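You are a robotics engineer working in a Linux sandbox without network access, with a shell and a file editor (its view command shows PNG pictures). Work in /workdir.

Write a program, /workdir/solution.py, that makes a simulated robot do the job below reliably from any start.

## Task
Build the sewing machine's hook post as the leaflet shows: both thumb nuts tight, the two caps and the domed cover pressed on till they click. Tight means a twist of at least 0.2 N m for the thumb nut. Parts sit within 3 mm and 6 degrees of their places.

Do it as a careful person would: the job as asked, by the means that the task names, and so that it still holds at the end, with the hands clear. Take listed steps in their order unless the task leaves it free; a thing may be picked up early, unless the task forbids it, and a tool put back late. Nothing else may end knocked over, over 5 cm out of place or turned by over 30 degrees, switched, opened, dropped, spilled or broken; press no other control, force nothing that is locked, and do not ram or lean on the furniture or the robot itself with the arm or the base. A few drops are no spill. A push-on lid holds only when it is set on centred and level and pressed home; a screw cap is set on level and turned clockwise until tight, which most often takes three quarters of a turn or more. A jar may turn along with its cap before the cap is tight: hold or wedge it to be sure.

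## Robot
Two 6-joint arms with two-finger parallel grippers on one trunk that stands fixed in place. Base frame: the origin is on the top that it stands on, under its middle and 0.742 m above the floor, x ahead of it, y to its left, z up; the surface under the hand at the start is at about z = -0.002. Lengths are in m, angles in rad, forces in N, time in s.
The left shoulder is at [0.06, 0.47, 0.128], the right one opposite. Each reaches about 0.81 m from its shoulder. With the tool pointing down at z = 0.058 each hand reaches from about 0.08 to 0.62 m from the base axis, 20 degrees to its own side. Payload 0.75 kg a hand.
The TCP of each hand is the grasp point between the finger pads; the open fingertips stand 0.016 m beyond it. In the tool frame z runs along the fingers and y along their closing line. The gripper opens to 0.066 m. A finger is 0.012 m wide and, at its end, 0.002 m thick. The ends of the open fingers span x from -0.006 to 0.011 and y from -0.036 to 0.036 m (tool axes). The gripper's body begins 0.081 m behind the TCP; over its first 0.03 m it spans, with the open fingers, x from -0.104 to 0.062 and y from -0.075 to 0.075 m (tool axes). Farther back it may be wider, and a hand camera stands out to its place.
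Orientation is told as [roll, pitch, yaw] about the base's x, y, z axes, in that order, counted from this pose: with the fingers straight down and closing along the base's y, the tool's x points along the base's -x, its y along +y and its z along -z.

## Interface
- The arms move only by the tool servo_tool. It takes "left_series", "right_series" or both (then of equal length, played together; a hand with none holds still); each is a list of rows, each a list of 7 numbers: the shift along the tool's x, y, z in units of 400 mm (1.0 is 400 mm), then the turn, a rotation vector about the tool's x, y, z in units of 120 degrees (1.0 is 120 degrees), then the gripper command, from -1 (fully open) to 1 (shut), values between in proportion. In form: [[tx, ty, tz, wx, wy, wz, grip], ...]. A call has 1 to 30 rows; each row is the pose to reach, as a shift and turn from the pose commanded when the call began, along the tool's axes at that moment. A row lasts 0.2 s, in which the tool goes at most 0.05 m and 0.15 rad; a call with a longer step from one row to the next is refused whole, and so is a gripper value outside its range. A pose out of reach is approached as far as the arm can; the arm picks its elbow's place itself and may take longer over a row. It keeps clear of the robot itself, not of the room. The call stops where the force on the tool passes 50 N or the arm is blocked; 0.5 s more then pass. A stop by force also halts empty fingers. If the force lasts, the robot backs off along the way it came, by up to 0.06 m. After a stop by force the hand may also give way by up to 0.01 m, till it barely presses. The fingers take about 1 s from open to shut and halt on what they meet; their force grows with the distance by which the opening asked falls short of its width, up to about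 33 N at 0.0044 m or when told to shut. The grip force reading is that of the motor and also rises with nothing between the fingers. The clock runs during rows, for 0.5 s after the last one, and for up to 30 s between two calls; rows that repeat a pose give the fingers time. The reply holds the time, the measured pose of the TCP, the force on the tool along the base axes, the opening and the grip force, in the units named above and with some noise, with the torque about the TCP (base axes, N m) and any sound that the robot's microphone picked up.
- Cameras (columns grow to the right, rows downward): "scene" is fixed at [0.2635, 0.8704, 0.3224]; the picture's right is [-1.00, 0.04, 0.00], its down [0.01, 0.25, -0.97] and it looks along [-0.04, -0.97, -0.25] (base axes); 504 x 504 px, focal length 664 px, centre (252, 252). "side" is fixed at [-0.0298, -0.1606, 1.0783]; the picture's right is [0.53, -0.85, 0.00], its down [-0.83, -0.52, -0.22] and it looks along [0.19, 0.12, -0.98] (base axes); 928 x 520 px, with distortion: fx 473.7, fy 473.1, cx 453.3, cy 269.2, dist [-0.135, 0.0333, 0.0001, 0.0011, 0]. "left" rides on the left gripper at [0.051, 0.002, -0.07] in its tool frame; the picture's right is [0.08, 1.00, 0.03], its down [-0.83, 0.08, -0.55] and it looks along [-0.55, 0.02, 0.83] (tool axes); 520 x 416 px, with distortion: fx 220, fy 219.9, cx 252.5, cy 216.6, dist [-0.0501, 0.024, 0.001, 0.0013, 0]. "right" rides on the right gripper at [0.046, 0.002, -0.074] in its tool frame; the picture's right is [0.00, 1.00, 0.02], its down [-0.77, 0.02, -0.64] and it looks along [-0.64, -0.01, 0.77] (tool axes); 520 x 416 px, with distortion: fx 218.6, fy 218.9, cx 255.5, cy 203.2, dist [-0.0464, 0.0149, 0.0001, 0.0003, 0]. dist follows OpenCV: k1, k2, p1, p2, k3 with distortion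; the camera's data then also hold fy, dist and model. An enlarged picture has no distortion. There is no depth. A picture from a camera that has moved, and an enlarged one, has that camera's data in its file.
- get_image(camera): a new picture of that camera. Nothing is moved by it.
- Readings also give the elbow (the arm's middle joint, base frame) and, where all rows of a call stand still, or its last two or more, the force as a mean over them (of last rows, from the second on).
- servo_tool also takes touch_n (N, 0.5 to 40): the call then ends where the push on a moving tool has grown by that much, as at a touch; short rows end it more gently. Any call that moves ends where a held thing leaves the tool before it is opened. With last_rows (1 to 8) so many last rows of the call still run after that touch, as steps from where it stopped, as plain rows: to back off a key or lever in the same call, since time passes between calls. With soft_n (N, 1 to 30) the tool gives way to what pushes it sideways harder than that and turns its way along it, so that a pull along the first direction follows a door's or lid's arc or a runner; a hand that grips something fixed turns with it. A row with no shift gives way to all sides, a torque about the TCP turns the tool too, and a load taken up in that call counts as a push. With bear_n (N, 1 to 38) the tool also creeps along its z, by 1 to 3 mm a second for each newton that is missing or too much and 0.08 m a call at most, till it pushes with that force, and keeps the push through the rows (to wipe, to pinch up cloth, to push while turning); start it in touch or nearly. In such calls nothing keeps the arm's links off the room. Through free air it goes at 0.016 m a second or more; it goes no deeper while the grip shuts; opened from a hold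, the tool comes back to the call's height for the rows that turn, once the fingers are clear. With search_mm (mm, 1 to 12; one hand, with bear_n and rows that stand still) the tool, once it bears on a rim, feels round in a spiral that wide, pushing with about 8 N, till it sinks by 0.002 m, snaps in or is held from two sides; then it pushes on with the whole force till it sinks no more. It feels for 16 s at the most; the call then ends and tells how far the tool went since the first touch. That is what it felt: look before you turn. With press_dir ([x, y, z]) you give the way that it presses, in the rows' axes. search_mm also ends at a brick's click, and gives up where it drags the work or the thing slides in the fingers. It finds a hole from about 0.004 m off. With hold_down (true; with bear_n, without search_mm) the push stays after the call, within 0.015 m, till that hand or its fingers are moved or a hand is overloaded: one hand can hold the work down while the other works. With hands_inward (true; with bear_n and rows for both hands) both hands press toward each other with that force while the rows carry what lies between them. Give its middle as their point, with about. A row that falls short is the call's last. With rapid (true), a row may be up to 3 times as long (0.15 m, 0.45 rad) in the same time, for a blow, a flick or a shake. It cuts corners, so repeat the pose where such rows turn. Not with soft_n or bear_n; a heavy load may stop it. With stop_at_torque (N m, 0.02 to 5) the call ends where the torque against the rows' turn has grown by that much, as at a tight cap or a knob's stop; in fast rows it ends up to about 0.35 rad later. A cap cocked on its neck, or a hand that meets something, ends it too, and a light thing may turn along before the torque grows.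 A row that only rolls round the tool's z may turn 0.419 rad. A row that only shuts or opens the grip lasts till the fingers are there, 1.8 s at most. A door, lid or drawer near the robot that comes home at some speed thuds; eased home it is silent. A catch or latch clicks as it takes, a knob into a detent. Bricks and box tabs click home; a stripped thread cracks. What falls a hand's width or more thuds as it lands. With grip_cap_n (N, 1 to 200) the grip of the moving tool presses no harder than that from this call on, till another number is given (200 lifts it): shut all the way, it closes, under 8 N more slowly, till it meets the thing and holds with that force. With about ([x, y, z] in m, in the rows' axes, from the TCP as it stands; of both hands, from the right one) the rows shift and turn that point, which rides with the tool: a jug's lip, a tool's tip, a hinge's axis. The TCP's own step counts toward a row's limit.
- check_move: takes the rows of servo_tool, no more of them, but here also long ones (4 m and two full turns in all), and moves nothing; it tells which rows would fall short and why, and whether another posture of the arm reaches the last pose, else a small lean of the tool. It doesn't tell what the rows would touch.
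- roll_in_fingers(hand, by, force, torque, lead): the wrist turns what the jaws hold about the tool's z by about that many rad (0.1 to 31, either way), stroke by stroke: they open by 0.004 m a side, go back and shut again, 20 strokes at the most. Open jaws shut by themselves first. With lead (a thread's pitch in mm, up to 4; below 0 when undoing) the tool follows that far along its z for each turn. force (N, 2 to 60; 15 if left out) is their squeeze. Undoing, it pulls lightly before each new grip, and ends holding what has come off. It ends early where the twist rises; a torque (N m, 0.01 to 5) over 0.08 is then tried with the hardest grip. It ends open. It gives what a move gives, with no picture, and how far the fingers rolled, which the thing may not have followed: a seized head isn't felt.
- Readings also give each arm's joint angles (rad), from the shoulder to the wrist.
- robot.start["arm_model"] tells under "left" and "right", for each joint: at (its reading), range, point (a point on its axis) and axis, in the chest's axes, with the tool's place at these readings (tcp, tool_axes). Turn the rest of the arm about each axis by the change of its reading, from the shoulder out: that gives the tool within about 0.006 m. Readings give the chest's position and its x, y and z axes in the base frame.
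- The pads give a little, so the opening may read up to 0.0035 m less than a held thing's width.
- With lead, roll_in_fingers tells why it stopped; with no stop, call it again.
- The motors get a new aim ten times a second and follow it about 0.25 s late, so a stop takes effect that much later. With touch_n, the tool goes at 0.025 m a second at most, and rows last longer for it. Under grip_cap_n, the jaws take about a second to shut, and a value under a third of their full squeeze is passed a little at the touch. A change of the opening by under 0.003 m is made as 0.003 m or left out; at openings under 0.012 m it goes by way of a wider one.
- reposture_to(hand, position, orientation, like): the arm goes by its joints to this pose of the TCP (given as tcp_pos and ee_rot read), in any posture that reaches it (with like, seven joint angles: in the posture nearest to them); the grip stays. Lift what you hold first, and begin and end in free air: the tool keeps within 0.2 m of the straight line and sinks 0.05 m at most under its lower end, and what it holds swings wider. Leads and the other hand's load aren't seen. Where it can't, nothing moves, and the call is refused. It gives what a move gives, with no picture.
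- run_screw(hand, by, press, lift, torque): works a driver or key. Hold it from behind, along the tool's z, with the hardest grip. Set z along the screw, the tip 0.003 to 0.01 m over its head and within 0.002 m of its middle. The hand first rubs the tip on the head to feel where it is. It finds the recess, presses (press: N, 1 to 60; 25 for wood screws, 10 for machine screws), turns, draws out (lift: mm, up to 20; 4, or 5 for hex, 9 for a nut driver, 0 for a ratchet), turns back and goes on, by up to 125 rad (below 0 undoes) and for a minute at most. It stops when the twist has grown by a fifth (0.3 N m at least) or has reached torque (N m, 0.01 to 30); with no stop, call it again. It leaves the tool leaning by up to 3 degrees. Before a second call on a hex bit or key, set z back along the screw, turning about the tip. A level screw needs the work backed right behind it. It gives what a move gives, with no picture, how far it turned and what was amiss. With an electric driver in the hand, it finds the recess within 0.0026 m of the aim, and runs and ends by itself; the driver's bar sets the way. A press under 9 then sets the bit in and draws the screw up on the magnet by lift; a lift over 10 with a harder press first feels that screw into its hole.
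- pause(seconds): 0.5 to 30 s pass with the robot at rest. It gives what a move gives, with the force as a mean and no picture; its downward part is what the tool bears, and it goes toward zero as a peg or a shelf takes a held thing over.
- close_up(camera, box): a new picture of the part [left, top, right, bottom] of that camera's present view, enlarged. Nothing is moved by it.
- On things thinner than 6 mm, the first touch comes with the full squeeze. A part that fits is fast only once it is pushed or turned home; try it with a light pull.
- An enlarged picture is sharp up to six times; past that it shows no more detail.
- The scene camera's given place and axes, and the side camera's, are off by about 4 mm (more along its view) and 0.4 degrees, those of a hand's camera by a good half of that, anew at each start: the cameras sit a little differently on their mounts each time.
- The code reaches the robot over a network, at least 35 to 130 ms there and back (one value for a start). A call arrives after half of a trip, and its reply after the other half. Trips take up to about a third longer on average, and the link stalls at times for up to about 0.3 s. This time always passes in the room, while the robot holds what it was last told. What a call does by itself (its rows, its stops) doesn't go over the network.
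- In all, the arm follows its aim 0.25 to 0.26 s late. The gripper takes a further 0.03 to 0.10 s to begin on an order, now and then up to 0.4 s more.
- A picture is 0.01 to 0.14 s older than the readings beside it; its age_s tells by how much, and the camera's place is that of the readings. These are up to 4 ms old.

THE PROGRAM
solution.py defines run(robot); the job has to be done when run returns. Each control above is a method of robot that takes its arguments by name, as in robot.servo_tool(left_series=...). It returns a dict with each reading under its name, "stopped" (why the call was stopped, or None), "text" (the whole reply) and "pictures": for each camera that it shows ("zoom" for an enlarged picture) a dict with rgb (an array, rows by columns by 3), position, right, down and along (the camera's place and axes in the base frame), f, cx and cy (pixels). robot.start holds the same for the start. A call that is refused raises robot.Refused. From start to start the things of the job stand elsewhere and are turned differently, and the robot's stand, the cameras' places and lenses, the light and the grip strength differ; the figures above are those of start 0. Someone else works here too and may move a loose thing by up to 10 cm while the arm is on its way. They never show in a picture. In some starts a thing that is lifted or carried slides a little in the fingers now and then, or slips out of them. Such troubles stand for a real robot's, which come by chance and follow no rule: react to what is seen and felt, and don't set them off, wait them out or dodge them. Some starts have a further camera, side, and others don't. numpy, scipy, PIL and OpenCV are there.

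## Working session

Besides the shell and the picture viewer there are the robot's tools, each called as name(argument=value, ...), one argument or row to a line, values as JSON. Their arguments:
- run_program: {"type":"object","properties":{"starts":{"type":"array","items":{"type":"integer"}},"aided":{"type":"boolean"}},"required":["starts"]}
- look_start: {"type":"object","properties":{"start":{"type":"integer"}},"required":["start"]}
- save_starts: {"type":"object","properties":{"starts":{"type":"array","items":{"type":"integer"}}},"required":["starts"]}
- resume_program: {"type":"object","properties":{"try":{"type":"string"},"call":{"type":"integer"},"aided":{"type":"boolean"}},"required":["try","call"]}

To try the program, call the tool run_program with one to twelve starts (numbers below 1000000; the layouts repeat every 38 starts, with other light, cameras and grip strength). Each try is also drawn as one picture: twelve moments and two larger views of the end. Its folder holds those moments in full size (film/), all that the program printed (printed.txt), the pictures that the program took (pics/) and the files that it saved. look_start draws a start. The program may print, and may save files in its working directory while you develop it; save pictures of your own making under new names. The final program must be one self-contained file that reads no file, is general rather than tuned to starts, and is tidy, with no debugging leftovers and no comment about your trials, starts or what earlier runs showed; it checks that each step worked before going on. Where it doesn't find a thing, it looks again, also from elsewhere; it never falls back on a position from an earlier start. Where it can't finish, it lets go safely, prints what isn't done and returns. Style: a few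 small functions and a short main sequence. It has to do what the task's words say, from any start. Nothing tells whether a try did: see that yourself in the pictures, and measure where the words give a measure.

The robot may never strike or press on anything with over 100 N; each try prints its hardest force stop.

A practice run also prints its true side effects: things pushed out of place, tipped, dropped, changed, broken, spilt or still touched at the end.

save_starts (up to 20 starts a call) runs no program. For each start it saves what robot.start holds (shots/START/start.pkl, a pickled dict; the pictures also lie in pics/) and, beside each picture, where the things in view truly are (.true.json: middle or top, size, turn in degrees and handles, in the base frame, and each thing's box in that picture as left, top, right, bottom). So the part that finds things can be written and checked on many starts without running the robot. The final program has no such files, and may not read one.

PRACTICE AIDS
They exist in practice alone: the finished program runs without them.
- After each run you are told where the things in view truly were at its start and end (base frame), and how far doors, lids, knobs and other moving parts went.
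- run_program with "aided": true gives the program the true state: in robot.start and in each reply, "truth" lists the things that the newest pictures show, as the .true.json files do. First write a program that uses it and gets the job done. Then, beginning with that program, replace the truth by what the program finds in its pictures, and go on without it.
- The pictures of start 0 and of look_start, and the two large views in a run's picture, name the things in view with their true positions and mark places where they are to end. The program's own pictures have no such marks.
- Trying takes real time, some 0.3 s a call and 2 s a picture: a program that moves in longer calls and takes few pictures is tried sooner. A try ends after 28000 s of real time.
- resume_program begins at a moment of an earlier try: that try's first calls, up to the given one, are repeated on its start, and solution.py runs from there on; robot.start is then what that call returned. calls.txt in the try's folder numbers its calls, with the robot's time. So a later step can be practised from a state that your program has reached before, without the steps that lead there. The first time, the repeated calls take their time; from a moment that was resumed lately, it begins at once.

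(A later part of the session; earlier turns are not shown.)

run_program(
  starts=[32,3,4,15,21,11,18,2],
  aided=true,
)

```text
start 32: the program ran to its end; ended at 2199 s after 1639 calls; force stops 0; side effects: none; picture: runs/027_start32/film.png
truly, at the start (base frame, m): flanged bush middle [0.287, 0.275, 0.006], turned -110.0 degrees; short feed shaft middle [0.323, 0.218, 0.065], turned 139.0 degrees; flanged bush middle [0.136, 0.163, 0.006], turned 90.0 degrees; long hook shaft middle [0.339, 0.142, 0.074], turned 118.0 degrees; post column middle [0.267, -0.317, 0.049], turned -70.0 degrees; head plate middle [0.36, -0.119, 0.007], turned -103.0 degrees; ball bearing middle [0.212, -0.555, -0.004], turned -81.0 degrees; rotary hook middle [-0.019, 0.364, 0.006], turned 130.0 degrees; green bobbin middle [0.192, 0.309, -0.002], turned -111.0 degrees; feed wheel middle [0.189, 0.129, 0.011], turned 99.0 degrees; thumb nut middle [0.324, 0.035, 0.005], turned -122.0 degrees; thumb nut middle [0.081, 0.139, 0.005], turned 113.0 degrees; bobbin cap middle [0.456, -0.395, -0.003], turned -112.0 degrees; needle plate cap middle [0.139, -0.269, 0.0], turned 80.0 degrees; domed cover middle [0.142, -0.023, 0.013], turned -148.0 degrees; leaflet middle [0.517, -0.008, 0.122], turned -78.0 degrees
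truly, at the end (base frame, m): flanged bush middle [0.248, -0.026, 0.015], turned -56.0 degrees; short feed shaft middle [0.248, -0.026, 0.071], turned 148.0 degrees; long hook shaft middle [0.254, -0.063, 0.081], turned 146.0 degrees; post column middle [0.251, -0.044, 0.076], turned -80.0 degrees; head plate middle [0.251, -0.044, 0.14], turned -80.0 degrees; rotary hook middle [0.254, -0.063, 0.161], turned -13.0 degrees; green bobbin middle [0.254, -0.063, 0.164], turned 122.0 degrees; feed wheel middle [0.189, 0.129, 0.011], turned 99.0 degrees; thumb nut middle [0.265, -0.123, 0.04], turned -96.0 degrees; thumb nut middle [0.237, 0.034, 0.04], turned -168.0 degrees; bobbin cap middle [0.254, -0.063, 0.174], turned 32.0 degrees; needle plate cap middle [0.139, -0.269, 0.0], turned 80.0 degrees; domed cover middle [0.142, -0.023, 0.013], turned -148.0 degrees; shaft block middle [0.327, 0.183, 0.007], turned -78.0 degrees
the bobbin cap is not in its place; trying again
the bobbin cap is not where it was; trying again
the bobbin cap is not where it was; trying again
not found: bobbin cap; not done: bobbin cap, wheel, needle cap, dome

start 3: the program ran to its end; ended at 2270 s after 1544 calls; force stops 0; side effects: none; picture: runs/027_start3/film.png
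truly, at the start (base frame, m): flanged bush middle [0.168, 0.262, 0.003], turned 69.0 degrees; short feed shaft middle [0.343, 0.28, 0.06], turned -177.0 degrees; flanged bush middle [0.391, 0.004, 0.003], turned 153.0 degrees; long hook shaft middle [0.368, 0.351, 0.068], turned 34.0 degrees; post column middle [0.481, -0.351, 0.044], turned -62.0 degrees; head plate middle [0.423, -0.205, 0.004], turned 16.0 degrees; ball bearing middle [0.157, -0.355, -0.006], turned 7.0 degrees; rotary hook middle [0.21, 0.057, 0.003], turned 39.0 degrees; green bobbin middle [0.231, -0.104, -0.005], turned 86.0 degrees; feed wheel middle [0.172, 0.157, 0.008], turned 121.0 degrees; thumb nut middle [0.256, -0.034, 0.002], turned 143.0 degrees; thumb nut middle [0.18, 0.38, 0.002], turned -56.0 degrees; bobbin cap middle [0.145, -0.118, -0.006], turned -136.0 degrees; needle plate cap middle [0.24, 0.343, -0.003], turned -109.0 degrees; domed cover middle [0.257, -0.217, 0.01], turned 168.0 degrees; shaft block middle [0.355, 0.316, 0.004], turned -109.0 degrees
truly, at the end (base frame, m): short feed shaft middle [0.299, 0.011, 0.066], turned 106.0 degrees; flanged bush middle [0.306, -0.025, 0.012], turned -113.0 degrees; long hook shaft middle [0.305, -0.024, 0.094], turned 116.0 degrees; post column middle [0.302, -0.007, 0.07], turned 101.0 degrees; head plate middle [0.302, -0.007, 0.133], turned -78.0 degrees; ball bearing middle [0.305, -0.024, 0.137], turned -117.0 degrees; rotary hook middle [0.305, -0.024, 0.172], turned 56.0 degrees; green bobbin middle [0.231, -0.104, -0.005], turned 86.0 degrees; feed wheel middle [0.172, 0.157, 0.008], turned 121.0 degrees; thumb nut middle [0.317, -0.082, 0.036], turned -145.0 degrees; thumb nut middle [0.287, 0.068, 0.036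], turned 9.0 degrees; bobbin cap middle [0.145, -0.118, -0.006], turned -136.0 degrees; needle plate cap middle [0.24, 0.343, -0.003], turned -109.0 degrees; domed cover middle [0.257, -0.217, 0.01], turned 168.0 degrees; shaft block middle [0.351, 0.317, 0.004], turned -109.0 degrees; slotted block middle [0.171, 0.156, -0.003], turned -59.0 degrees
the hand was stopped short; trying again
the bearing is not seated; trying again
the hook is not in its place; trying again
not found: hook; not done: hook, bobbin, bobbin cap, wheel, needle cap, dome

start 4: the program ran to its end; ended at 796 s after 769 calls; force stops 0; side effects: none; picture: runs/027_start4/film.png
truly, at the start (base frame, m): flanged bush middle [0.358, 0.288, 0.008], turned -118.0 degrees; short feed shaft middle [0.306, 0.22, 0.073], turned 4.0 degrees; flanged bush middle [0.337, -0.256, 0.008], turned 6.0 degrees; long hook shaft middle [0.289, 0.304, 0.083], turned 137.0 degrees; post column middle [0.452, -0.351, 0.056], turned -173.0 degrees; head plate middle [-0.052, -0.194, 0.01], turned -26.0 degrees; ball bearing middle [0.351, -0.127, -0.002], turned -151.0 degrees; rotary hook middle [0.14, -0.05, 0.008], turned -180.0 degrees; green bobbin middle [0.037, 0.072, 0.0], turned 92.0 degrees; feed wheel middle [0.22, 0.128, 0.014], turned -88.0 degrees; thumb nut middle [0.161, 0.035, 0.007], turned 54.0 degrees; thumb nut middle [0.408, -0.034, 0.007], turned 64.0 degrees; bobbin cap middle [0.192, -0.215, -0.001], turned -74.0 degrees; needle plate cap middle [0.407, -0.146, 0.002], turned -161.0 degrees; domed cover middle [0.115, -0.206, 0.016], turned -145.0 degrees; leaflet middle [0.524, 0.032, 0.12], turned -80.0 degrees
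truly, at the end (base frame, m): flanged bush middle [0.249, -0.03, 0.019], turned -33.0 degrees; short feed shaft middle [0.255, -0.07, 0.081], turned -93.0 degrees; flanged bush middle [0.255, -0.07, 0.019], turned 148.0 degrees; long hook shaft middle [0.212, 0.448, 0.005], turned -144.0 degrees; post column middle [0.452, -0.351, 0.056], turned -173.0 degrees; head plate middle [-0.052, -0.194, 0.01], turned -26.0 degrees; ball bearing middle [0.351, -0.127, -0.002], turned -151.0 degrees; rotary hook middle [0.14, -0.05, 0.008], turned -180.0 degrees; green bobbin middle [0.037, 0.072, 0.0], turned 92.0 degrees; feed wheel middle [0.22, 0.128, 0.014], turned -88.0 degrees; thumb nut middle [0.161, 0.035, 0.007], turned 54.0 degrees; thumb nut middle [0.408, -0.034, 0.007], turned 64.0 degrees; bobbin cap middle [0.192, -0.215, -0.001], turned -74.0 degrees; needle plate cap middle [0.407, -0.146, 0.002], turned -161.0 degrees; domed cover middle [0.115, -0.206, 0.016], turned -145.0 degrees; shaft block middle [0.296, 0.262, 0.01], turned -78.0 degrees
the long shaft has slipped out of the fingers; trying again
the short shaft is not where it was; trying again
not found: short shaft; not done: short shaft, column, nut, nut, head plate, bearing, hook, bobbin, bobbin cap, wheel, needle cap, dome

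start 15: the program ran to its end; ended at 1852 s after 1137 calls; force stops 0; side effects: none; picture: runs/027_start15/film.png
truly, at the start (base frame, m): flanged bush middle [0.157, 0.368, 0.006], turned 32.0 degrees; short feed shaft middle [0.398, 0.437, 0.07], turned -153.0 degrees; flanged bush middle [0.31, 0.396, 0.006], turned 168.0 degrees; long hook shaft middle [0.398, 0.352, 0.08], turned -133.0 degrees; post column middle [0.089, -0.16, 0.053], turned -179.0 degrees; head plate middle [0.536, -0.248, 0.008], turned 153.0 degrees; ball bearing middle [0.335, -0.065, -0.005], turned 88.0 degrees; rotary hook middle [0.205, 0.02, 0.006], turned -45.0 degrees; green bobbin middle [0.269, 0.085, -0.002], turned 40.0 degrees; feed wheel middle [0.415, 0.212, 0.012], turned 92.0 degrees; thumb nut middle [0.101, 0.259, 0.005], turned 73.0 degrees; thumb nut middle [0.502, 0.393, 0.005], turned -69.0 degrees; bobbin cap middle [0.22, 0.171, -0.003], turned 140.0 degrees; needle plate cap middle [0.439, -0.24, -0.001], turned -32.0 degrees; domed cover middle [0.337, -0.154, 0.014], turned 130.0 degrees; shaft block middle [0.398, 0.394, 0.008], turned -90.0 degrees
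truly, at the end (base frame, m): short feed shaft middle [0.332, 0.115, 0.078], turned 171.0 degrees; flanged bush middle [0.338, 0.076, 0.017], turned -139.0 degrees; long hook shaft middle [0.338, 0.076, 0.088], turned 129.0 degrees; post column middle [0.336, 0.096, 0.083], turned -81.0 degrees; head plate middle [0.335, 0.096, 0.153], turned -81.0 degrees; ball bearing middle [0.338, 0.076, 0.164], turned -8.0 degrees; rotary hook middle [0.205, 0.02, 0.006], turned -45.0 degrees; green bobbin middle [0.269, 0.085, -0.002], turned 40.0 degrees; feed wheel middle [0.415, 0.212, 0.012], turned 92.0 degrees; thumb nut middle [0.348, 0.009, 0.043], turned -68.0 degrees; thumb nut middle [0.322, 0.182, 0.043], turned -95.0 degrees; bobbin cap middle [0.22, 0.171, -0.003], turned 140.0 degrees; needle plate cap middle [0.439, -0.24, -0.001], turned -32.0 degrees; domed cover middle [0.337, -0.154, 0.014], turned 130.0 degrees; shaft block middle [0.396, 0.395, 0.008], turned -89.0 degrees; slotted block middle [0.413, 0.212, -0.001], turned -88.0 degrees
the bush is not where it was; trying again
the bearing does not go in; trying again
the bearing has slipped out of the fingers; not done: bearing, hook, bobbin, bobbin cap, wheel, needle cap, dome

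start 21: the program ran to its end; ended at 2332 s after 1542 calls; force stops 0; side effects: none; picture: runs/027_start21/film.png
truly, at the start (base frame, m): flanged bush middle [0.143, -0.056, 0.01], turned 1.0 degrees; short feed shaft middle [0.328, 0.196, 0.071], turned 33.0 degrees; flanged bush middle [0.341, 0.279, 0.01], turned 41.0 degrees; long hook shaft middle [0.37, 0.126, 0.081], turned 127.0 degrees; post column middle [0.471, -0.371, 0.055], turned -152.0 degrees; head plate middle [0.032, -0.226, 0.011], turned -144.0 degrees; ball bearing middle [0.329, -0.171, -0.001], turned -76.0 degrees; rotary hook middle [0.594, -0.271, 0.01], turned 119.0 degrees; green bobbin middle [0.221, -0.225, 0.001], turned 67.0 degrees; feed wheel middle [0.193, 0.015, 0.015], turned -45.0 degrees; thumb nut middle [0.115, 0.212, 0.009], turned 169.0 degrees; thumb nut middle [0.422, -0.086, 0.009], turned -12.0 degrees; bobbin cap middle [0.169, -0.238, 0.0], turned -19.0 degrees; needle plate cap middle [0.003, 0.335, 0.003], turned 34.0 degrees; domed cover middle [0.173, 0.127, 0.017], turned 99.0 degrees; shaft block middle [0.349, 0.161, 0.011], turned -59.0 degrees
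truly, at the end (base frame, m): short feed shaft middle [0.294, 0.004, 0.079], turned -8.0 degrees; flanged bush middle [0.294, 0.003, 0.02], turned 105.0 degrees; long hook shaft middle [0.299, -0.035, 0.096], turned -4.0 degrees; post column middle [0.297, -0.015, 0.083], turned -83.0 degrees; head plate middle [0.297, -0.015, 0.151], turned -83.0 degrees; ball bearing middle [0.298, -0.034, 0.156], turned 153.0 degrees; rotary hook middle [0.39, -0.266, 0.01], turned -148.0 degrees; green bobbin middle [0.221, -0.225, 0.001], turned 67.0 degrees; feed wheel middle [0.193, 0.015, 0.015], turned -45.0 degrees; thumb nut middle [0.286, 0.067, 0.045], turned 134.0 degrees; thumb nut middle [0.308, -0.099, 0.045], turned -75.0 degrees; bobbin cap middle [0.169, -0.238, 0.0], turned -19.0 degrees; needle plate cap middle [0.003, 0.335, 0.003], turned 34.0 degrees; domed cover middle [0.173, 0.127, 0.017], turned 99.0 degrees; shaft block middle [0.348, 0.163, 0.011], turned -59.0 degrees
the bearing is not seated; trying again
the hook does not go in; trying again
the hook does not go in; trying again
the hook does not go in; trying again
the hook could not be fitted; not done: hook, bobbin, bobbin cap, wheel, needle cap, dome

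start 11: the program ran to its end; ended at 1958 s after 1214 calls; force stops 0; side effects: post wheel is still touched; picture: runs/027_start11/film.png
truly, at the start (base frame, m): flanged bush middle [0.085, 0.33, 0.012], turned 135.0 degrees; short feed shaft middle [0.344, -0.154, 0.072], turned -123.0 degrees; flanged bush middle [0.06, 0.134, 0.012], turned 178.0 degrees; long hook shaft middle [0.346, -0.233, 0.081], turned 150.0 degrees; post column middle [0.282, 0.281, 0.056], turned 110.0 degrees; head plate middle [0.198, 0.171, 0.014], turned 109.0 degrees; ball bearing middle [0.165, -0.323, 0.002], turned -147.0 degrees; rotary hook middle [0.027, 0.183, 0.012], turned -156.0 degrees; green bobbin middle [0.184, -0.238, 0.004], turned -180.0 degrees; feed wheel middle [0.313, 0.022, 0.017], turned 87.0 degrees; thumb nut middle [0.126, -0.058, 0.011], turned -28.0 degrees; thumb nut middle [0.045, 0.258, 0.011], turned -146.0 degrees; bobbin cap middle [0.202, -0.362, 0.003], turned 54.0 degrees; needle plate cap middle [0.314, 0.117, 0.006], turned 97.0 degrees; domed cover middle [0.108, -0.146, 0.019], turned -153.0 degrees; slotted block middle [0.315, 0.022, 0.006], turned -94.0 degrees
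truly, at the end (base frame, m): short feed shaft middle [0.213, 0.018, 0.079], turned -74.0 degrees; long hook shaft middle [0.216, -0.02, 0.088], turned -175.0 degrees; post column middle [0.214, -0.001, 0.083], turned 95.0 degrees; head plate middle [0.215, -0.001, 0.149], turned -85.0 degrees; rotary hook middle [0.216, -0.02, 0.17], turned -46.0 degrees; green bobbin middle [0.216, -0.02, 0.173], turned 78.0 degrees; feed wheel middle [0.248, 0.475, 0.264], turned 91.0 degrees; thumb nut middle [0.222, -0.083, 0.047], turned 168.0 degrees; thumb nut middle [0.208, 0.079, 0.047], turned 88.0 degrees; bobbin cap middle [0.216, -0.02, 0.184], turned -136.0 degrees; needle plate cap middle [0.314, 0.117, 0.006], turned 97.0 degrees; domed cover middle [0.108, -0.146, 0.019], turned -153.0 degrees; shaft block middle [0.341, -0.196, 0.014], turned 90.0 degrees
the nut is not where it was; trying again
the wheel does not go in; trying again
the wheel sits badly in the fingers; not done: wheel, needle cap, dome
the wheel sits badly in the fingers

start 18: the program ran to its end; ended at 2131 s after 1391 calls; force stops 0; side effects: none; picture: runs/027_start18/film.png
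truly, at the start (base frame, m): flanged bush middle [0.273, 0.22, 0.007], turned 75.0 degrees; short feed shaft middle [0.358, 0.393, 0.067], turned -51.0 degrees; flanged bush middle [0.117, 0.285, 0.007], turned 34.0 degrees; long hook shaft middle [0.356, 0.313, 0.077], turned -101.0 degrees; post column middle [0.294, -0.285, 0.051], turned -64.0 degrees; head plate middle [0.134, -0.019, 0.008], turned -158.0 degrees; ball bearing middle [0.126, -0.115, -0.003], turned -93.0 degrees; rotary hook middle [0.127, 0.089, 0.007], turned 168.0 degrees; green bobbin middle [0.359, 0.16, -0.001], turned -38.0 degrees; feed wheel middle [0.206, 0.235, 0.012], turned 99.0 degrees; thumb nut middle [0.054, 0.178, 0.006], turned 31.0 degrees; thumb nut middle [0.024, 0.338, 0.006], turned 64.0 degrees; bobbin cap middle [0.161, -0.292, -0.002], turned -14.0 degrees; needle plate cap middle [0.35, 0.076, 0.0], turned -143.0 degrees; domed cover middle [0.166, -0.175, 0.014], turned -36.0 degrees; shaft block middle [0.357, 0.353, 0.008], turned -91.0 degrees
truly, at the end (base frame, m): flanged bush middle [0.258, 0.018, 0.017], turned 171.0 degrees; short feed shaft middle [0.255, 0.056, 0.074], turned -147.0 degrees; long hook shaft middle [0.258, 0.018, 0.084], turned -121.0 degrees; post column middle [0.256, 0.037, 0.079], turned -86.0 degrees; head plate middle [0.256, 0.037, 0.145], turned -86.0 degrees; green bobbin middle [0.258, 0.018, 0.17], turned -123.0 degrees; feed wheel middle [0.254, 0.059, 0.163], turned -86.0 degrees; thumb nut middle [0.262, -0.045, 0.042], turned 53.0 degrees; thumb nut middle [0.251, 0.119, 0.042], turned -117.0 degrees; needle plate cap middle [0.255, 0.059, 0.168], turned 93.0 degrees; domed cover middle [0.257, 0.018, 0.173],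 turned -62.0 degrees; shaft block middle [0.355, 0.354, 0.008], turned -91.0 degrees; slotted block middle [0.207, 0.24, 0.0], turned -81.0 degrees
the bush is not where it was; trying again
the nut is not where it was; trying again

start 2: the program ran to its end; ended at 1764 s after 1095 calls; force stops 0; side effects: post bearing is still touched; picture: runs/027_start2/film.png
truly, at the start (base frame, m): flanged bush middle [0.438, 0.053, 0.01], turned 22.0 degrees; short feed shaft middle [0.456, -0.299, 0.069], turned -13.0 degrees; flanged bush middle [0.211, 0.356, 0.01], turned -82.0 degrees; long hook shaft middle [0.493, -0.368, 0.078], turned 168.0 degrees; post column middle [0.463, 0.406, 0.053], turned -101.0 degrees; head plate middle [0.333, -0.081, 0.012], turned -72.0 degrees; ball bearing middle [0.441, -0.113, 0.0], turned -117.0 degrees; rotary hook middle [0.265, 0.515, 0.01], turned -96.0 degrees; green bobbin middle [0.337, 0.554, 0.002], turned -157.0 degrees; feed wheel middle [0.359, 0.281, 0.015], turned 88.0 degrees; thumb nut middle [0.232, 0.26, 0.009], turned 66.0 degrees; thumb nut middle [0.331, 0.404, 0.009], turned -1.0 degrees; bobbin cap middle [0.169, -0.208, 0.001], turned -92.0 degrees; needle plate cap middle [0.457, 0.124, 0.004], turned 60.0 degrees; domed cover middle [0.259, 0.002, 0.017], turned -137.0 degrees; slotted block middle [0.36, 0.28, 0.004], turned -92.0 degrees
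truly, at the end (base frame, m): flanged bush middle [0.355, 0.074, 0.02], turned -51.0 degrees; short feed shaft middle [0.356, 0.111, 0.076], turned 7.0 degrees; flanged bush middle [0.356, 0.111, 0.02], turned 33.0 degrees; long hook shaft middle [0.264, 0.037, 0.045], turned -20.0 degrees; post column middle [0.355, 0.092, 0.08], turned 88.0 degrees; head plate middle [0.276, 0.037, 0.032], turned 178.0 degrees; ball bearing middle [0.266, -0.472, 0.29], turned 164.0 degrees; rotary hook middle [0.265, 0.515, 0.01], turned -96.0 degrees; green bobbin middle [0.337, 0.554, 0.002], turned -157.0 degrees; feed wheel middle [0.359, 0.281, 0.015], turned 88.0 degrees; thumb nut middle [0.353, 0.012, 0.044], turned 24.0 degrees; thumb nut middle [0.359, 0.172, 0.044], turned 64.0 degrees; bobbin cap middle [0.169, -0.208, 0.001], turned -92.0 degrees; needle plate cap middle [0.457, 0.124, 0.004], turned 60.0 degrees; domed cover middle [0.239, -0.049, 0.017], turned 75.0 degrees; slotted block middle [0.36, 0.28, 0.004], turned -92.0 degrees
the bearing does not go in; trying again
the arm was stopped on its way; not done: bearing, hook, bobbin, bobbin cap, wheel, needle cap, dome
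the arm was stopped on its way
```

```bash
cd /workdir; for s in 32 3 15 21 11 18 2; do echo "== $s" $(ls runs/027_start$s | grep -E 'state_(08|09|1)' | sed 's/state_//;s/.pkl//'); done; tail -1 runs/027_start18/log.txt; st(){ ls runs/$1 | grep state_$2 | sed 's/.*_//;s/.pkl//'; }; for s in 32 11 18; do echo == $s;  W=150 dev/lg 027_start$s $(st 027_start$s 08) $(st 027_start$s 09) 'plan b|grip|sink|left |CHECK be'; done
```

```text
== 32 08_917 09_958 10_998 11_1033
== 3 08_1093 09_1197
== 15 08_951
== 21 08_886 09_1116
== 11 08_842 09_939 10_975 11_1014 12_1053
== 18 08_962 09_1112 10_1151 11_1187 12_1249 13_1285 14_1334
== 2 08_918
[1391 2131s 2182r] END
== 32
917 plan bearing 1.825 via 0 right 1 lean 15
930 gripped 19.9 21.5 [-0.5 -0.0 -0.1 1.3 0.4 4.2 ]
943 sink [-0.5 0.5 -16.5 9.9 -5.2 -4.5] [-0.2 -0.1 1.6] [-0.08, -0.07, 0.0] [-3.3 10.9 -7.6 -1.7 3.4 41.2]
944 sink [-0.7 -0.1 -14.7 9.9 -5.2 -4.6] [-0.5 -2.3 1.2] [-0.04, -0.05, 0.0] [-2.8 9.1 -0.8 -1.3 -2.0 41.8 ]
945 sink [-0.2 0.2 -12.4 10.7 -6.9 -2.3] [1.9 1.4 5.5] [-0.24, 0.05, 0.0] [-2.4 9.8 0.5 -1.6 -5.1 40.3]
946 sink [-0.1 -0.7 -11.6 3.6 -6.3 -0.4] [0.9 2.4 6.3] [-0.18, 0.07, 0.0] [-1.7 12.7 2.5 -5.0 -3.9 39.6]
947 sink [-0.4 -0.7 -8.8 3.5 -2.1 -1.4] [0. 1.3 7.5] [-0.01, -0.04, -0.0] [-2.2 14.6 1.0 -4.4 2.7 40.3]
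948 sink [0.3 -0.3 -6.9 4.4 -3.9 -2.1] [1.9 0.7 9.4] [-0.19, 0.06, 0.1] [-2.7 17.0 2.7 -5.7 0.9 40. ]
949 sink [0.3 0.3 -3.8 6.1 -2.9 1.6] [2.9 2. 9.5] [-0.16, 0.15, 0.1] [-3.2 20.7 0.4 -4.9 4.8 36.2]
950 sink [0.5 -0.1 -2.3 2.4 -5.2 -4.6 ] [3.2 1.9 14.8] [-0.17, 0.18, 0.0] [-2.2 22.5 6.8 -9.4 -1.4 41.3]
952 left 2.57
956 CHECK bearing 0.8748 1831 [0.0 -0.0 2.6] [0.4 -0.2 0. ]
958 CHECK bearing 0.7768 1154 [0.1 -0.0 2.1] [-0.6 -1.1 -0. ]
958 plan hook 3.064 via 0 left 0 lean 45
== 11
842 plan bearing 1.326 via 0 right 1 lean -15
855 gripped 20.5 21.6 [0.2 -0.9 0.0 5.2 -1.0 2.9 ]
869 sink [0.1 -0.3 -16.1 2.7 -1.2 1.5] [0.7 1.6 3. ] [-0.1, -0.02, -0.0] [5.5 1.2 16.3 -8.0 -6.0 20.8]
870 sink [1.0 0.0 -14.3 3.7 -3.8 -5.9] [-0.7 0.9 3.5] [-0.22, 0.06, -0.0] [5.4 2.8 18.3 -12.2 -10.5 28.0]
871 sink [0.1 -0.1 -12.5 4.5 -2.0 -5.4] [1. 2.4 3.1] [-0.15, 0.13, -0.0] [6.1 1.5 24.4 -12.8 -16.6 32.1]
872 sink [-0.0 -1.3 -12.4 -1.9 0.7 -7.4 ] [0.7 2.6 10.7] [-0.24, 0.2, -0.0] [5.8 3.2 30.4 -13.9 -17.3 37.5]
873 sink [-0.4 -1.2 -12.1 -6.9 4.1 3.9] [1.7 5. 14.3] [-0.26, 0.04, 0.0] [4.5 10.2 29.2 -9.9 -6.7 28.4]
875 left 11.8
887 sink [0.7 -0.5 -17.2 2.0 -4.3 -4.1] [0.3 0.1 -0.3] [-0.08, 0.04, 0.0] [5.9 -6.5 17.1 -18.2 -12.8 35.6]
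888 sink [-0.4 -0.2 -15.1 3.8 2.2 2.8] [0.8 3.8 0.7] [-0.16, 0.15, -0.0] [4.6 -6.7 20.4 -11.8 -15.2 29.3]
889 sink [-0.2 -0.3 -12.4 2.0 3.0 2.8] [0.9 4. 4.4] [-0.25, 0.1, -0.0] [3.4 -5.2 18.7 -8.7 -12. 25.9]
890 sink [-0.1 -0.8 -12.3 -1.7 -0.5 1.5] [0.7 4.1 10. ] [-0.28, 0.04, 0.0] [4.1 -3.8 25.9 -11.5 -17.0 26.7]
891 sink [-0.2 -0.5 -12.3 -5.6 3.2 0.1] [-1.1 -0.3 5.5] [0.07, -0.11, -0.0] [3.7 2.2 26.5 -9.8 -12.9 26.6]
893 left 11.97
901 sink [-0.0 -0.1 -15.8 13.4 -4.5 1.9] [2.8 6.4 -1. ] [0.2, -0.09, 0.0] [5.1 -19.7 17.0 -11.9 -7.6 29.5]
902 sink [0.2 -0.2 -15.4 11.7 -5.9 3.4] [2.5 10. 1. ] [-0.16, 0.01, 0.0] [5.2 -19.2 25.0 -13.2 -16.2 27.4]
903 sink [0.4 -0.1 -12.8 11.7 -5.9 3.5] [2.4 4.9 1.3] [-0.12, 0.02, 0.0] [4.5 -19.0 26.2 -13.7 -18.1 24.9]
904 sink [0.2 -0.8 -12.5 -1.1 -0.2 -0.3] [1.1 5.2 3.5] [-0.03, 0.03, -0.0] [4.0 -11.1 21.6 -14. -7.9 26.1]
905 sink [0.2 -0.0 -12.4 -1.5 6.2 -2.6] [1.4 6.3 6.2] [0.06, -0.08, 0.0] [1.4 -3.1 20.5 -8.0 -1.6 25.4]
907 left 11.84
921 sink [0.1 0.7 -16.7 1.7 0.1 -3. ] [-1.8 -5.3 -2.8] [0.15, -0.1, -0.0] [6.8 -2.8 4.6 -9.9 -6.3 32.1]
922 sink [-0. -0.3 -16.8 -1.9 1.8 -2.9] [-0.1 1.5 1.3] [-0.21, 0.04, 0.0] [6.3 -2.5 14.2 -9.5 -14.3 33.6]
923 sink [-0.4 -2.6 -16.7 -14.3 1.0 4.5 ] [1. 1.6 1.6] [0.12, 0.04, 0.0] [6.6 -1.5 20.4 -12.2 -9.0 28.1]
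924 sink [0.4 1.3 -13.4 3.0 0.6 -3.6] [0.5 1.1 1. ] [0.14, -0.13, 0.0] [6.2 3.4 15.6 -10.4 -8.6 33.3]
925 sink [0.7 -0.5 -12.5 -4.5 0.8 2.6] [-1.6 -4.6 3.2] [0.12, -0.11, 0.0] [4.3 4.7 23.8 -10.0 -12.6 27.2]
926 sink [0.0 -0.3 -11.0 -7.2 2.1 0.6] [0.2 2.5 11.2] [-0.17, 0.14, -0.0] [4.8 11.4 24.6 -10.3 -5.3 28.0]
927 sink [-0.0 -0.1 -10.8 -6.9 2.9 0.9] [-0.7 -1.1 12.2] [0.18, 0.01, 0.0] [4.5 17.6 35.1 -9.2 -8.7 27.0]
928 sink [0.8 1.0 -8.3 -4.1 1.7 -1.0] [0.8 4.6 17.9] [-0.22, 0.01, -0.0] [3.7 27.9 32.3 -9.1 2.3 27.5]
929 sink [0.7 1.5 -3.6 5.8 -2.6 -2.0] [0.2 1.4 16.1] [0.13, 0.04, -0.0] [4.3 26.9 41.5 -10.4 -5.3 30.2]
930 sink [0.5 1.2 -2.1 -0.1 1.0 -3.7] [0.3 1.2 28.7] [-0.4, 0.02, -0.0] [4.0 35.2 46.5 -9.9 -8.9 33.0]
932 left 2.523
936 CHECK bearing 0.8895 1809 [0.2 -1.0 2.6] [1.0 -0.3 0. ]
939 CHECK bearing 0.8599 1527 [0.7 -0.9 2.2] [0.6 -1.0 0. ]
939 plan hook 1.139 via 0 left 0 lean -15
== 18
962 plan bearing 1.174 via 0 right 1 lean -15
975 gripped 20.4 21.8 [1.4 -0.2 0.0 2.6 -5.0 2.1]
986 sink [0.1 0.2 -17.2 6.0 -1.6 -4.9 ] [0.5 1.3 2.7] [-0.19, 0.15, -0.0] [-0.6 -7.6 17.6 -15.9 -10.3 17.2 ]
987 sink [-0.1 0.0 -13.0 4.1 -0.8 -2.5] [1.3 3.3 2.3] [-0.23, 0.1, 0.0] [-0.4 -7.0 12.2 -15.7 -4.5 17.9]
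988 sink [-0.7 -1.3 -12.6 -2.6 0.9 -3.5] [3.2 7.6 9.8] [-0.26, 0.15, 0.0] [0.2 -7.3 20.4 -16.8 -5.4 21.3]
989 sink [-0.7 -1.2 -12.6 -11.3 3.5 -3.4] [2.2 6.6 10.9] [-0.24, 0.14, 0.0] [1.1 1. 15.0 -18.1 4.8 24.2 ]
990 sink [-0.6 -0.2 -12.4 -7.8 6.2 2.4] [2. 4.5 11. ] [-0.08, 0.18, -0.0] [0.0 4.6 19.3 -13.5 2.6 19.0]
992 left 12.19
1010 sink [-1.1 -0.0 -17.1 -7.8 8.5 0.1] [-3.1 -7.5 -1.7] [-0.18, 0.03, -0.0] [4.1 -4.5 6.6 -6.9 -1.5 16.4]
1011 sink [1.9 -1.5 -14.6 -15.6 -1.6 -6.8] [1.2 3.2 3. ] [-0.2, 0.14, 0.0] [3.0 -2.5 4.1 -17.7 4.0 22.4]
1012 sink [0.5 -0.6 -12.7 -12.6 0.2 -4.9] [-3.2 -8.4 -1.3] [0.27, 0.02, 0.0] [4.5 -2.6 7.9 -20.2 0.8 26.3]
1013 sink [-0.0 -1.6 -12.4 -17.4 6.3 2.2] [1.5 7.1 10.7] [-0.25, 0.19, 0.0] [2.8 -1.0 13.0 -17.1 2.2 20.0]
1014 sink [-0.0 -0.9 -12.4 -17.2 9.4 1.0] [2.6 7.2 11.9] [-0.27, 0.04, -0.0] [1.4 4.2 14.7 -13.9 4.6 18.2]
1016 left 11.97
1025 sink [0.8 -0.4 -15.1 6.9 -3.8 0.2] [-2.7 -3.8 -2.6] [0.28, 0.05, 0.0] [-1.9 -7.5 5.5 -18.3 6.5 18.6]
1026 sink [0.7 -0.4 -15.1 6.9 -3.8 0.2] [-0.6 1.6 0.8] [-0.12, 0.15, 0.0] [-2.5 -7.8 16.1 -18.8 -3.6 18.0]
1027 sink [-0.4 -0.8 -12.3 5.1 2.2 -2.2] [0.5 3.7 5.2] [0.15, 0.0, 0.0] [-3.4 -8.1 16.5 -14.7 0.1 19.5]
1029 left 12.54
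1037 sink [0.6 0.1 -16.4 -3.1 0.5 -0.3] [-1.6 -1.2 -2.4] [-0.12, 0.09, -0.0] [-3.0 -14.0 2.8 -16.7 -2.5 16.0]
1038 sink [0.5 -0.0 -16.4 -3.1 0.5 -0.3] [-0.1 0.6 0.2] [-0.32, 0.08, 0.0] [-3.5 -14.7 14.3 -17.0 -14.0 15.8]
1039 sink [-1.2 -2.2 -15.0 -16.0 6.1 -2.8] [-0.1 3.6 3. ] [0.08, -0.1, 0.0] [-2.1 -13.3 14.8 -17.8 -2.1 19.9 ]
1040 sink [-0.2 -0.8 -13. -13.2 4.9 0.2] [1.6 8.9 8.2] [-0.11, 0.13, 0.0] [-2.7 -7.5 9.0 -17.3 6.5 17.6]
1042 left 14.42
1056 sink [-0.1 0.5 -15. 5.5 0. 5.9] [0.6 1.3 -0.8] [-0.05, -0.09, 0.0] [2. -16.4 4.3 -11.3 0.6 13.0]
1057 sink [-0.1 -0.7 -14.9 -0.7 -1.3 -3.9] [1.9 7.2 2.7] [-0.2, 0.17, 0.0] [3.1 -16.2 13.2 -15.6 -4.0 20.9]
1058 sink [-0.3 -1.0 -12.3 -5.3 0.6 -3.5] [4. 10.5 6.3] [-0.23, 0.17, 0.0] [3.7 -13.6 9.2 -17.0 4.2 23.5]
1059 sink [-0.4 -1.0 -12.2 -7.2 3.4 2.0] [1.5 1.5 4.5] [0.19, -0.18, 0.0] [2.9 -10.9 13.8 -14.6 3.7 19.0]
1060 sink [-0.0 0.1 -12.2 -6.3 3.1 2.0] [-0.3 -0.7 5.3] [0.25, -0.09, -0.0] [2.8 -2.8 13. -13.7 7.9 17.5]
1062 left 12.67
1077 sink [0.9 0.0 -15.5 3.3 0.8 -0.2] [-3.6 -2. -5. ] [0.25, 0.03, 0.0] [-11.7 -17.2 -3.8 -22.3 7.1 22.3]
1078 sink [0.9 -0.0 -15.5 3.3 0.8 0.7] [-0.6 5.1 0.3] [-0.25, 0.08, -0.0] [-13.6 -17.5 6.8 -20.5 -4.4 19.7]
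1079 sink [-1.9 -1.0 -15.0 -8.6 0.8 6.7] [-0.2 2.8 2. ] [0.25, 0.04, 0.0] [-9.1 -15.9 11.1 -23.1 -0.0 17.6]
1080 sink [-1.9 -0.3 -14.8 -4.4 5.2 5.3] [-0.4 3.9 3.2] [0.11, -0.08, -0.0] [-9.0 -12.1 15.3 -18.1 2. 14.9]
1081 sink [-0.3 -0.0 -12.9 -2.8 -0.6 2.0] [0.3 6.8 5.4] [0.17, 0.1, 0.0] [-8.5 -7.2 16.6 -21.1 5.9 15.5]
1083 left 15.15
1095 sink [-0.5 -0.5 -16.3 -9.2 1.7 -1.4] [1. 5.6 1.1] [-0.01, 0.02, 0.0] [3.5 -14.3 1.3 -19.5 6.6 19.4]
1096 sink [-0.5 -0.4 -15.3 -9.2 1.7 -1.4 ] [2.3 6.9 2.5] [-0.19, 0.08, -0.0] [4.5 -13.7 6.7 -21.1 2.7 21.3]
1097 sink [-1.8 0.7 -13.6 -4.9 9.2 1.0] [2.5 5.8 2.7] [-0.22, 0.17, 0.0] [4.9 -12.3 8.4 -13.1 -0.0 19.9 ]
1098 sink [-0.3 -1.0 -13.1 -12.2 5.0 -2.6] [1.9 2.8 3.2] [0.17, 0.04, 0.0] [4.6 -11.6 15.2 -16.2 -0.9 22.7]
1099 sink [-0.3 -0.6 -12.9 -15.9 6.6 -2.4] [1. 0.7 4.8] [0.19, -0.02, 0.0] [4.7 -3.2 11.7 -16.1 9.6 24.0]
1100 sink [0.0 0.7 -12.3 -11.4 6.7 0.0] [0.2 -0.4 6. ] [0.24, -0.15, -0.0] [4.1 4.3 13.3 -13.4 10.6 22.0]
1101 sink [0.0 1.1 -10.8 -5.8 2.2 0.4] [-1.4 -2.7 9.1] [0.21, -0.19, 0.0] [5.0 7.8 24.2 -14.3 3.8 22.6]
1102 sink [-0.1 1.3 -7.9 -4.7 -0.2 2.0] [-1.4 -3.5 11.8] [0.25, -0.13, 0.0] [6.6 13.4 27.4 -16.0 6.4 22.3]
1103 sink [-0.1 1.6 -4.5 -2.3 2.8 1.2] [1.6 2.3 15.3] [-0.16, 0.21, -0.0] [6.3 19.0 29.1 -13. 7.4 21.3]
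1104 sink [-0.1 1.7 -1.2 -1.1 3.4 0.7] [2. 4.2 19.5] [-0.23, -0.04, -0.1] [6.3 23.3 33.4 -10.7 4.8 21.0]
1105 sink [-0.2 1.7 -1.1 -7.0 4.9 0.6] [-0.3 -4. 23.2] [-0.15, 0.06, 0.0] [6.9 33.7 38.0 -9.6 2.8 21.1]
1106 sink [-0.2 1.6 -1.0 -9.6 3.9 0.2] [3.2 6.9 32.1] [-0.32, 0.18, 0.0] [8.3 45.1 39.6 -10.3 10.3 22.3]
1108 left 1.056
1112 CHECK bearing 0.8422 1566 [-0.9 1.0 1.5] [0.6 0.4 0. ]
1112 plan hook 1.032 via 0 left 0 lean -15
```

```bash
cd /workdir; st(){ ls runs/$1 | grep state_$2 | sed 's/.*_//;s/.pkl//'; }; for s in 15 21; do echo == $s;  W=150 dev/lg 027_start$s $(st 027_start$s 08) 9999 'plan b|grip|sink|left |CHECK be|TROU|load' | head -34; done
```

```text
== 15
951 plan bearing 2.082 via 0 right 1 lean -30
970 gripped 21.8 23.3 [-0.4 -0.0 0.3 0.3 2.1 7.2 ]
972 load 0.8561 [-0.2 -0.5 0.3 -0.8 -9.2 0.4]
974 load 0.741 [-0.1 0.0 0.3 -0.1 -4.5 0.0]
979 load 0.8031 [0.0 -0.0 -0.1 -0.3 3.2 0.2]
981 sink [-0.4 0.3 -16.1 10.2 -5.1 1.7] [2.5 4. 3.8] [-0.21, 0.01, 0.0] [1.5 14.4 -21.3 -10.6 12.6 38.9]
982 sink [-0.7 -0.4 -13.6 5.6 -3.1 1.5] [2.8 5.8 6.2] [-0.24, 0.01, 0.0] [1.8 13.4 -18.9 -10.4 14.4 38.0]
983 sink [-1.2 -0.7 -13.5 0.1 -0.8 2.3] [3.9 7.2 9.4] [-0.32, 0.03, -0.0] [2.6 15.0 -14.4 -10.5 15.3 36.6]
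984 sink [-1.0 -0.2 -13.4 -6.1 1.7 -0.8 ] [-2. -3.3 3.9] [0.21, -0.17, 0.0] [4.3 22.9 -21.4 -13.9 25.1 41.0]
985 sink [-0.4 0. -13.4 -6.9 0.2 2.1] [-0.9 -1.7 7.3] [0.27, -0.06, -0.0] [5.1 28.5 -20.9 -15.8 30.4 39.3 ]
986 sink [0.1 0.4 -13.2 -3.3 3.4 0.5] [-1.5 -3. 7.5] [0.18, -0.24, -0.0] [4.0 34.9 -17.8 -13.2 32.5 38.5]
987 sink [0.0 0.9 -11.7 -4.0 1.8 1.5] [-2. -4. 9.8] [0.34, -0.11, -0.0] [5.0 42.6 -17.5 -14.5 38.9 38.4]
988 sink [-0.2 0.1 -11.3 -1.8 1.8 0.1 ] [0.4 2.5 17.3] [0.17, 0.04, 0.0] [4.9 43.1 -0.4 -14.0 33.5 38.3]
990 load 0.8766 [-0.0 0.0 0.0 -0.5 0.2 0.3]
990 left 11.06
995 load 0.8262 [0.0 -0.0 -0. 0.1 0.4 -0.0]
997 sink [-0.1 0.3 -17.9 8.9 -0.2 -0.9] [-5. -10.4 -6.1] [0.2, -0.19, -0.0] [3.9 15.3 -30.9 -8.7 19.1 40.5 ]
998 sink [-0.1 -0.1 -17.9 5.4 -0.6 0.0] [0.8 2.8 1.3] [-0.26, 0.01, 0.0] [3.6 14.2 -19.6 -7.5 10.1 38.8 ]
999 sink [-0.5 -0.5 -11.5 1.0 -6.3 -1.0] [2.4 2.7 2.4] [-0.1, 0.06, 0.0] [6.3 12.7 -29.0 -15.6 21.9 43.5]
1000 sink [-0.9 -1.1 -11.5 -5.3 -3.6 0.7] [5.3 8.2 7.4] [-0.19, 0.13, 0.0] [7.9 14.4 -24.8 -19.5 24.2 43.7]
1001 sink [-0.9 -1.1 -11.4 -7.1 -0.0 3.0] [5.8 9.5 9.4] [-0.14, 0.15, 0.0] [8.1 17.1 -22.2 -19.3 26.4 40.8]
1002 sink [-0.4 -0.4 -11.3 -4.1 7.1 1.3] [-0.2 -0.4 4.9] [0.18, -0.17, -0.0] [6.1 23.8 -24.9 -12.9 34.7 38.9]
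1003 sink [0.2 0.3 -11.4 -1.9 4.3 -3.5] [-1.8 -1.6 7.1] [0.22, 0.0, 0.0] [6.3 29.5 -20.6 -14.3 34.2 43.6]
1004 sink [0.3 0.6 -11.3 -0.1 3.6 -1.5] [-0.5 0.4 8.2] [0.12, -0.04, 0.0] [5.7 34.7 -11.2 -12.3 31.9 42.7]
1005 sink [0.3 0.6 -11.2 -0.8 2. -0.5 ] [0.2 -1.4 10.4] [0.33, -0.2, 0.0] [5.6 41.9 -6.2 -12.5 37.3 42.5]
1006 sink [0.3 0.5 -11.1 1.5 0.0 1.0] [0.7 -0.2 16.9] [0.25, -0.19, -0.0] [5.2 46.4 3.8 -11.7 37.8 40.3 ]
1008 load 0.8759 [-0.0 0. 0.0 0.0 -1. -0.0]
1008 left 10.74
1012 load 0.8019 [0.0 -0.0 -0.0 0.0 0.7 -0.0]
1014 sink [0.1 -0.4 -18.4 -0. -2.8 -1.2] [2.9 4.1 2. ] [-0.24, 0.0, -0.0] [2.3 14.1 -28.8 -8.2 21.6 40.8]
1015 sink [-0.1 -0.6 -14.1 1.8 -3.6 -0.3] [3.2 4.6 2.4] [-0.22, -0.04, 0.0] [2.6 10.7 -27.0 -9.5 21.7 40.9]
1016 sink [-0.0 -0.9 -10.9 -1.1 -3.2 -1.0] [6.3 11.3 7.1] [-0.26, 0.03, 0.0] [3.1 11.4 -30.2 -12.9 28.0 42.7]
1017 sink [-0.4 -1.6 -11.1 -4.8 -1.7 -1.1] [6.4 9.3 6.6] [-0.06, 0.14, 0.0] [3.8 10.4 -20. -15.9 24.7 43.7]
1018 sink [-0.1 -0.8 -11.0 -9.1 0.9 1.1] [5.1 8.9 8.1] [-0.19, 0.16, 0.0] [3.8 18.1 -26.6 -17.3 33.4 42.5]
== 21
886 plan bearing 1.066 via 0 right 1 lean -15
895 gripped 21.2 22.3 [-0.3 0.4 -0.6 1.1 -1.2 -4.9]
897 load 0.8765 [-0.4 -0.4 0.2 0.2 -3.5 -0.2]
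899 load 0.8411 [-0.0 0. 0.1 2.9 0.9 -0.8]
904 load 0.8291 [0. 0.0 -0. 0.6 -0.8 -0.1]
906 sink [-0.1 0.6 -16.1 10.1 -3.1 4.1] [1.9 2.9 3.5] [-0.14, 0.08, 0.0] [-2.4 5.8 9.3 2.9 2.0 31.6]
907 sink [0.7 -0.9 -13.5 10.4 -9. -2.7] [1.6 1.8 4.6] [-0.13, 0.13, 0.0] [-3.0 -0.0 20.3 -2.0 -7.5 36.2]
908 sink [-0.0 -1.5 -12.5 5.7 -6.7 -2.7] [3.2 5.1 9.3] [-0.14, 0.15, 0.0] [-2.4 -0.4 27.2 -4.6 -9.4 38.9]
909 sink [-0.3 -1.2 -12.4 -1.4 -1.2 -3.4] [3.4 7.2 12.8] [-0.16, 0.07, 0.0] [-2.0 6.3 24.7 -5.9 -2.3 41.9]
910 sink [-0.1 0.1 -11.1 -0.4 5.0 -2.0] [0.5 2.4 9.8] [0.02, 0.09, 0.0] [-3.6 15.6 16.8 -0.3 8.9 40.4]
911 sink [-0.0 0.2 -11.1 1.4 5.6 2.2] [-0.8 -1.1 11. ] [0.15, -0.15, 0.0] [-5.7 18.6 26.4 5.1 2.2 35.1 ]
912 sink [0.0 0.3 -10.1 -0.8 2.6 2.5] [2.5 5.9 16.2] [0.07, -0.07, 0.0] [-5.5 25.3 31.3 5.5 4.8 33.6]
914 load 0.8844 [0.0 -0.0 -0.0 -1.8 3.5 0.4]
914 left 10.1
919 load 0.8228 [0.0 -0. -0.0 -0.1 -1.9 0.0]
925 sink [0.6 0.6 -15.6 7.8 -3.5 0.6] [-1.2 -1.7 -1.7] [-0.08, -0.02, 0.0] [-4.4 -7.5 11.5 -1.0 -6.7 31.7]
926 sink [0.6 0.2 -15.7 5.1 -3.9 0.2] [-1.7 -1.7 -1.2] [-0.2, 0.07, 0.0] [-4.6 -6.7 20.9 -2.3 -17.1 32.1]
927 sink [-0.5 -0.9 -11.8 -3.4 0.2 -1.6 ] [1.6 1.3 -0.5] [0.09, 0.07, 0.0] [-3.4 -5.2 14.6 -4.0 -3.9 34.8]
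928 sink [-1.2 -0.8 -9.8 -3.9 2.9 -1.0] [4.1 7.3 7. ] [-0.17, 0.19, -0.0] [-2.5 -4.8 16.2 -3. -1.5 35.9]
929 sink [-1.0 -1.2 -9.7 -6.7 7.3 -0.5 ] [2.6 3.8 5.7] [0.02, -0.04, 0.0] [-3.6 -1.3 19.3 0.3 0.7 34.6]
930 sink [-0.7 -0.0 -9.8 -5.1 6.2 -0.5] [3.7 5.8 8.1] [0.17, -0.04, 0.0] [-3.3 5.3 21.2 2.2 4.1 35.1]
931 sink [-0.4 0.6 -9.5 -3.1 2.2 1. ] [0. 0.4 10. ] [0.21, -0.2, 0.0] [-2.1 10.9 28.4 1.7 1.9 35.2]
932 sink [-0.0 0.9 -9.4 -4.7 3.5 -0.8] [1.8 3.8 14.4] [0.15, -0.04, 0.0] [-1.8 21.1 32.9 2.4 4.5 36.8]
934 load 0.8813 [-0.0 0. -0.0 -0.4 -0.6 0.1]
934 left 9.338
938 load 0.8248 [0.0 -0. -0. -0.3 -1.9 0.0]
942 sink [0.1 -0.7 -17.2 -7.5 -1.3 -0.4] [-1.4 -1.8 -2.7] [0.2, -0.2, 0.0] [-7.9 -0.9 7.7 -3.4 5.9 30.9]
943 sink [0.2 -0.7 -17.2 -7.4 -1.2 -2.3] [1.5 3.9 2.3] [-0.16, 0.01, -0.0] [-7.2 -0.1 16.2 -7.0 -1.5 34.3]
944 sink [-0.2 -0.5 -14.5 -4.7 7.2 -0.4] [0. -0.3 -0.6] [0.23, -0.08, 0.0] [-9.7 1.1 14.6 -0.0 1.8 30.6]
945 sink [0.3 -0.3 -11.5 -4.1 3.2 -0.8] [0.5 2. -0.6] [0.16, -0.09, 0.0] [-10.2 1.0 15.1 -0.8 1.6 30.7]
946 sink [0.2 -0.4 -9.7 -3.5 4.1 -2.5] [0.9 3.1 1.8] [-0.01, -0.02, 0.0] [-11.2 1.0 19.3 0.3 -1.6 32. ]
947 sink [-0.7 -0.7 -9.2 -12.7 3.9 -3.4] [0.6 4.6 8.5] [-0.03, 0.12, 0.0] [-8.3 6.8 18.8 -4.2 6.2 37.5]
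948 sink [-0.5 -0.4 -9.1 -8.4 7.5 1.6] [0.7 2.3 9.8] [0.28, -0.13, 0.0] [-10.0 10.6 26.0 0.9 5.6 32.2]
949 sink [-0.1 -0.4 -9.3 -8.4 7.6 -0.3] [3.2 6.9 14. ] [0.14, 0.02, 0.0] [-11.1 17.5 33.8 3.0 6.8 31.9]
```

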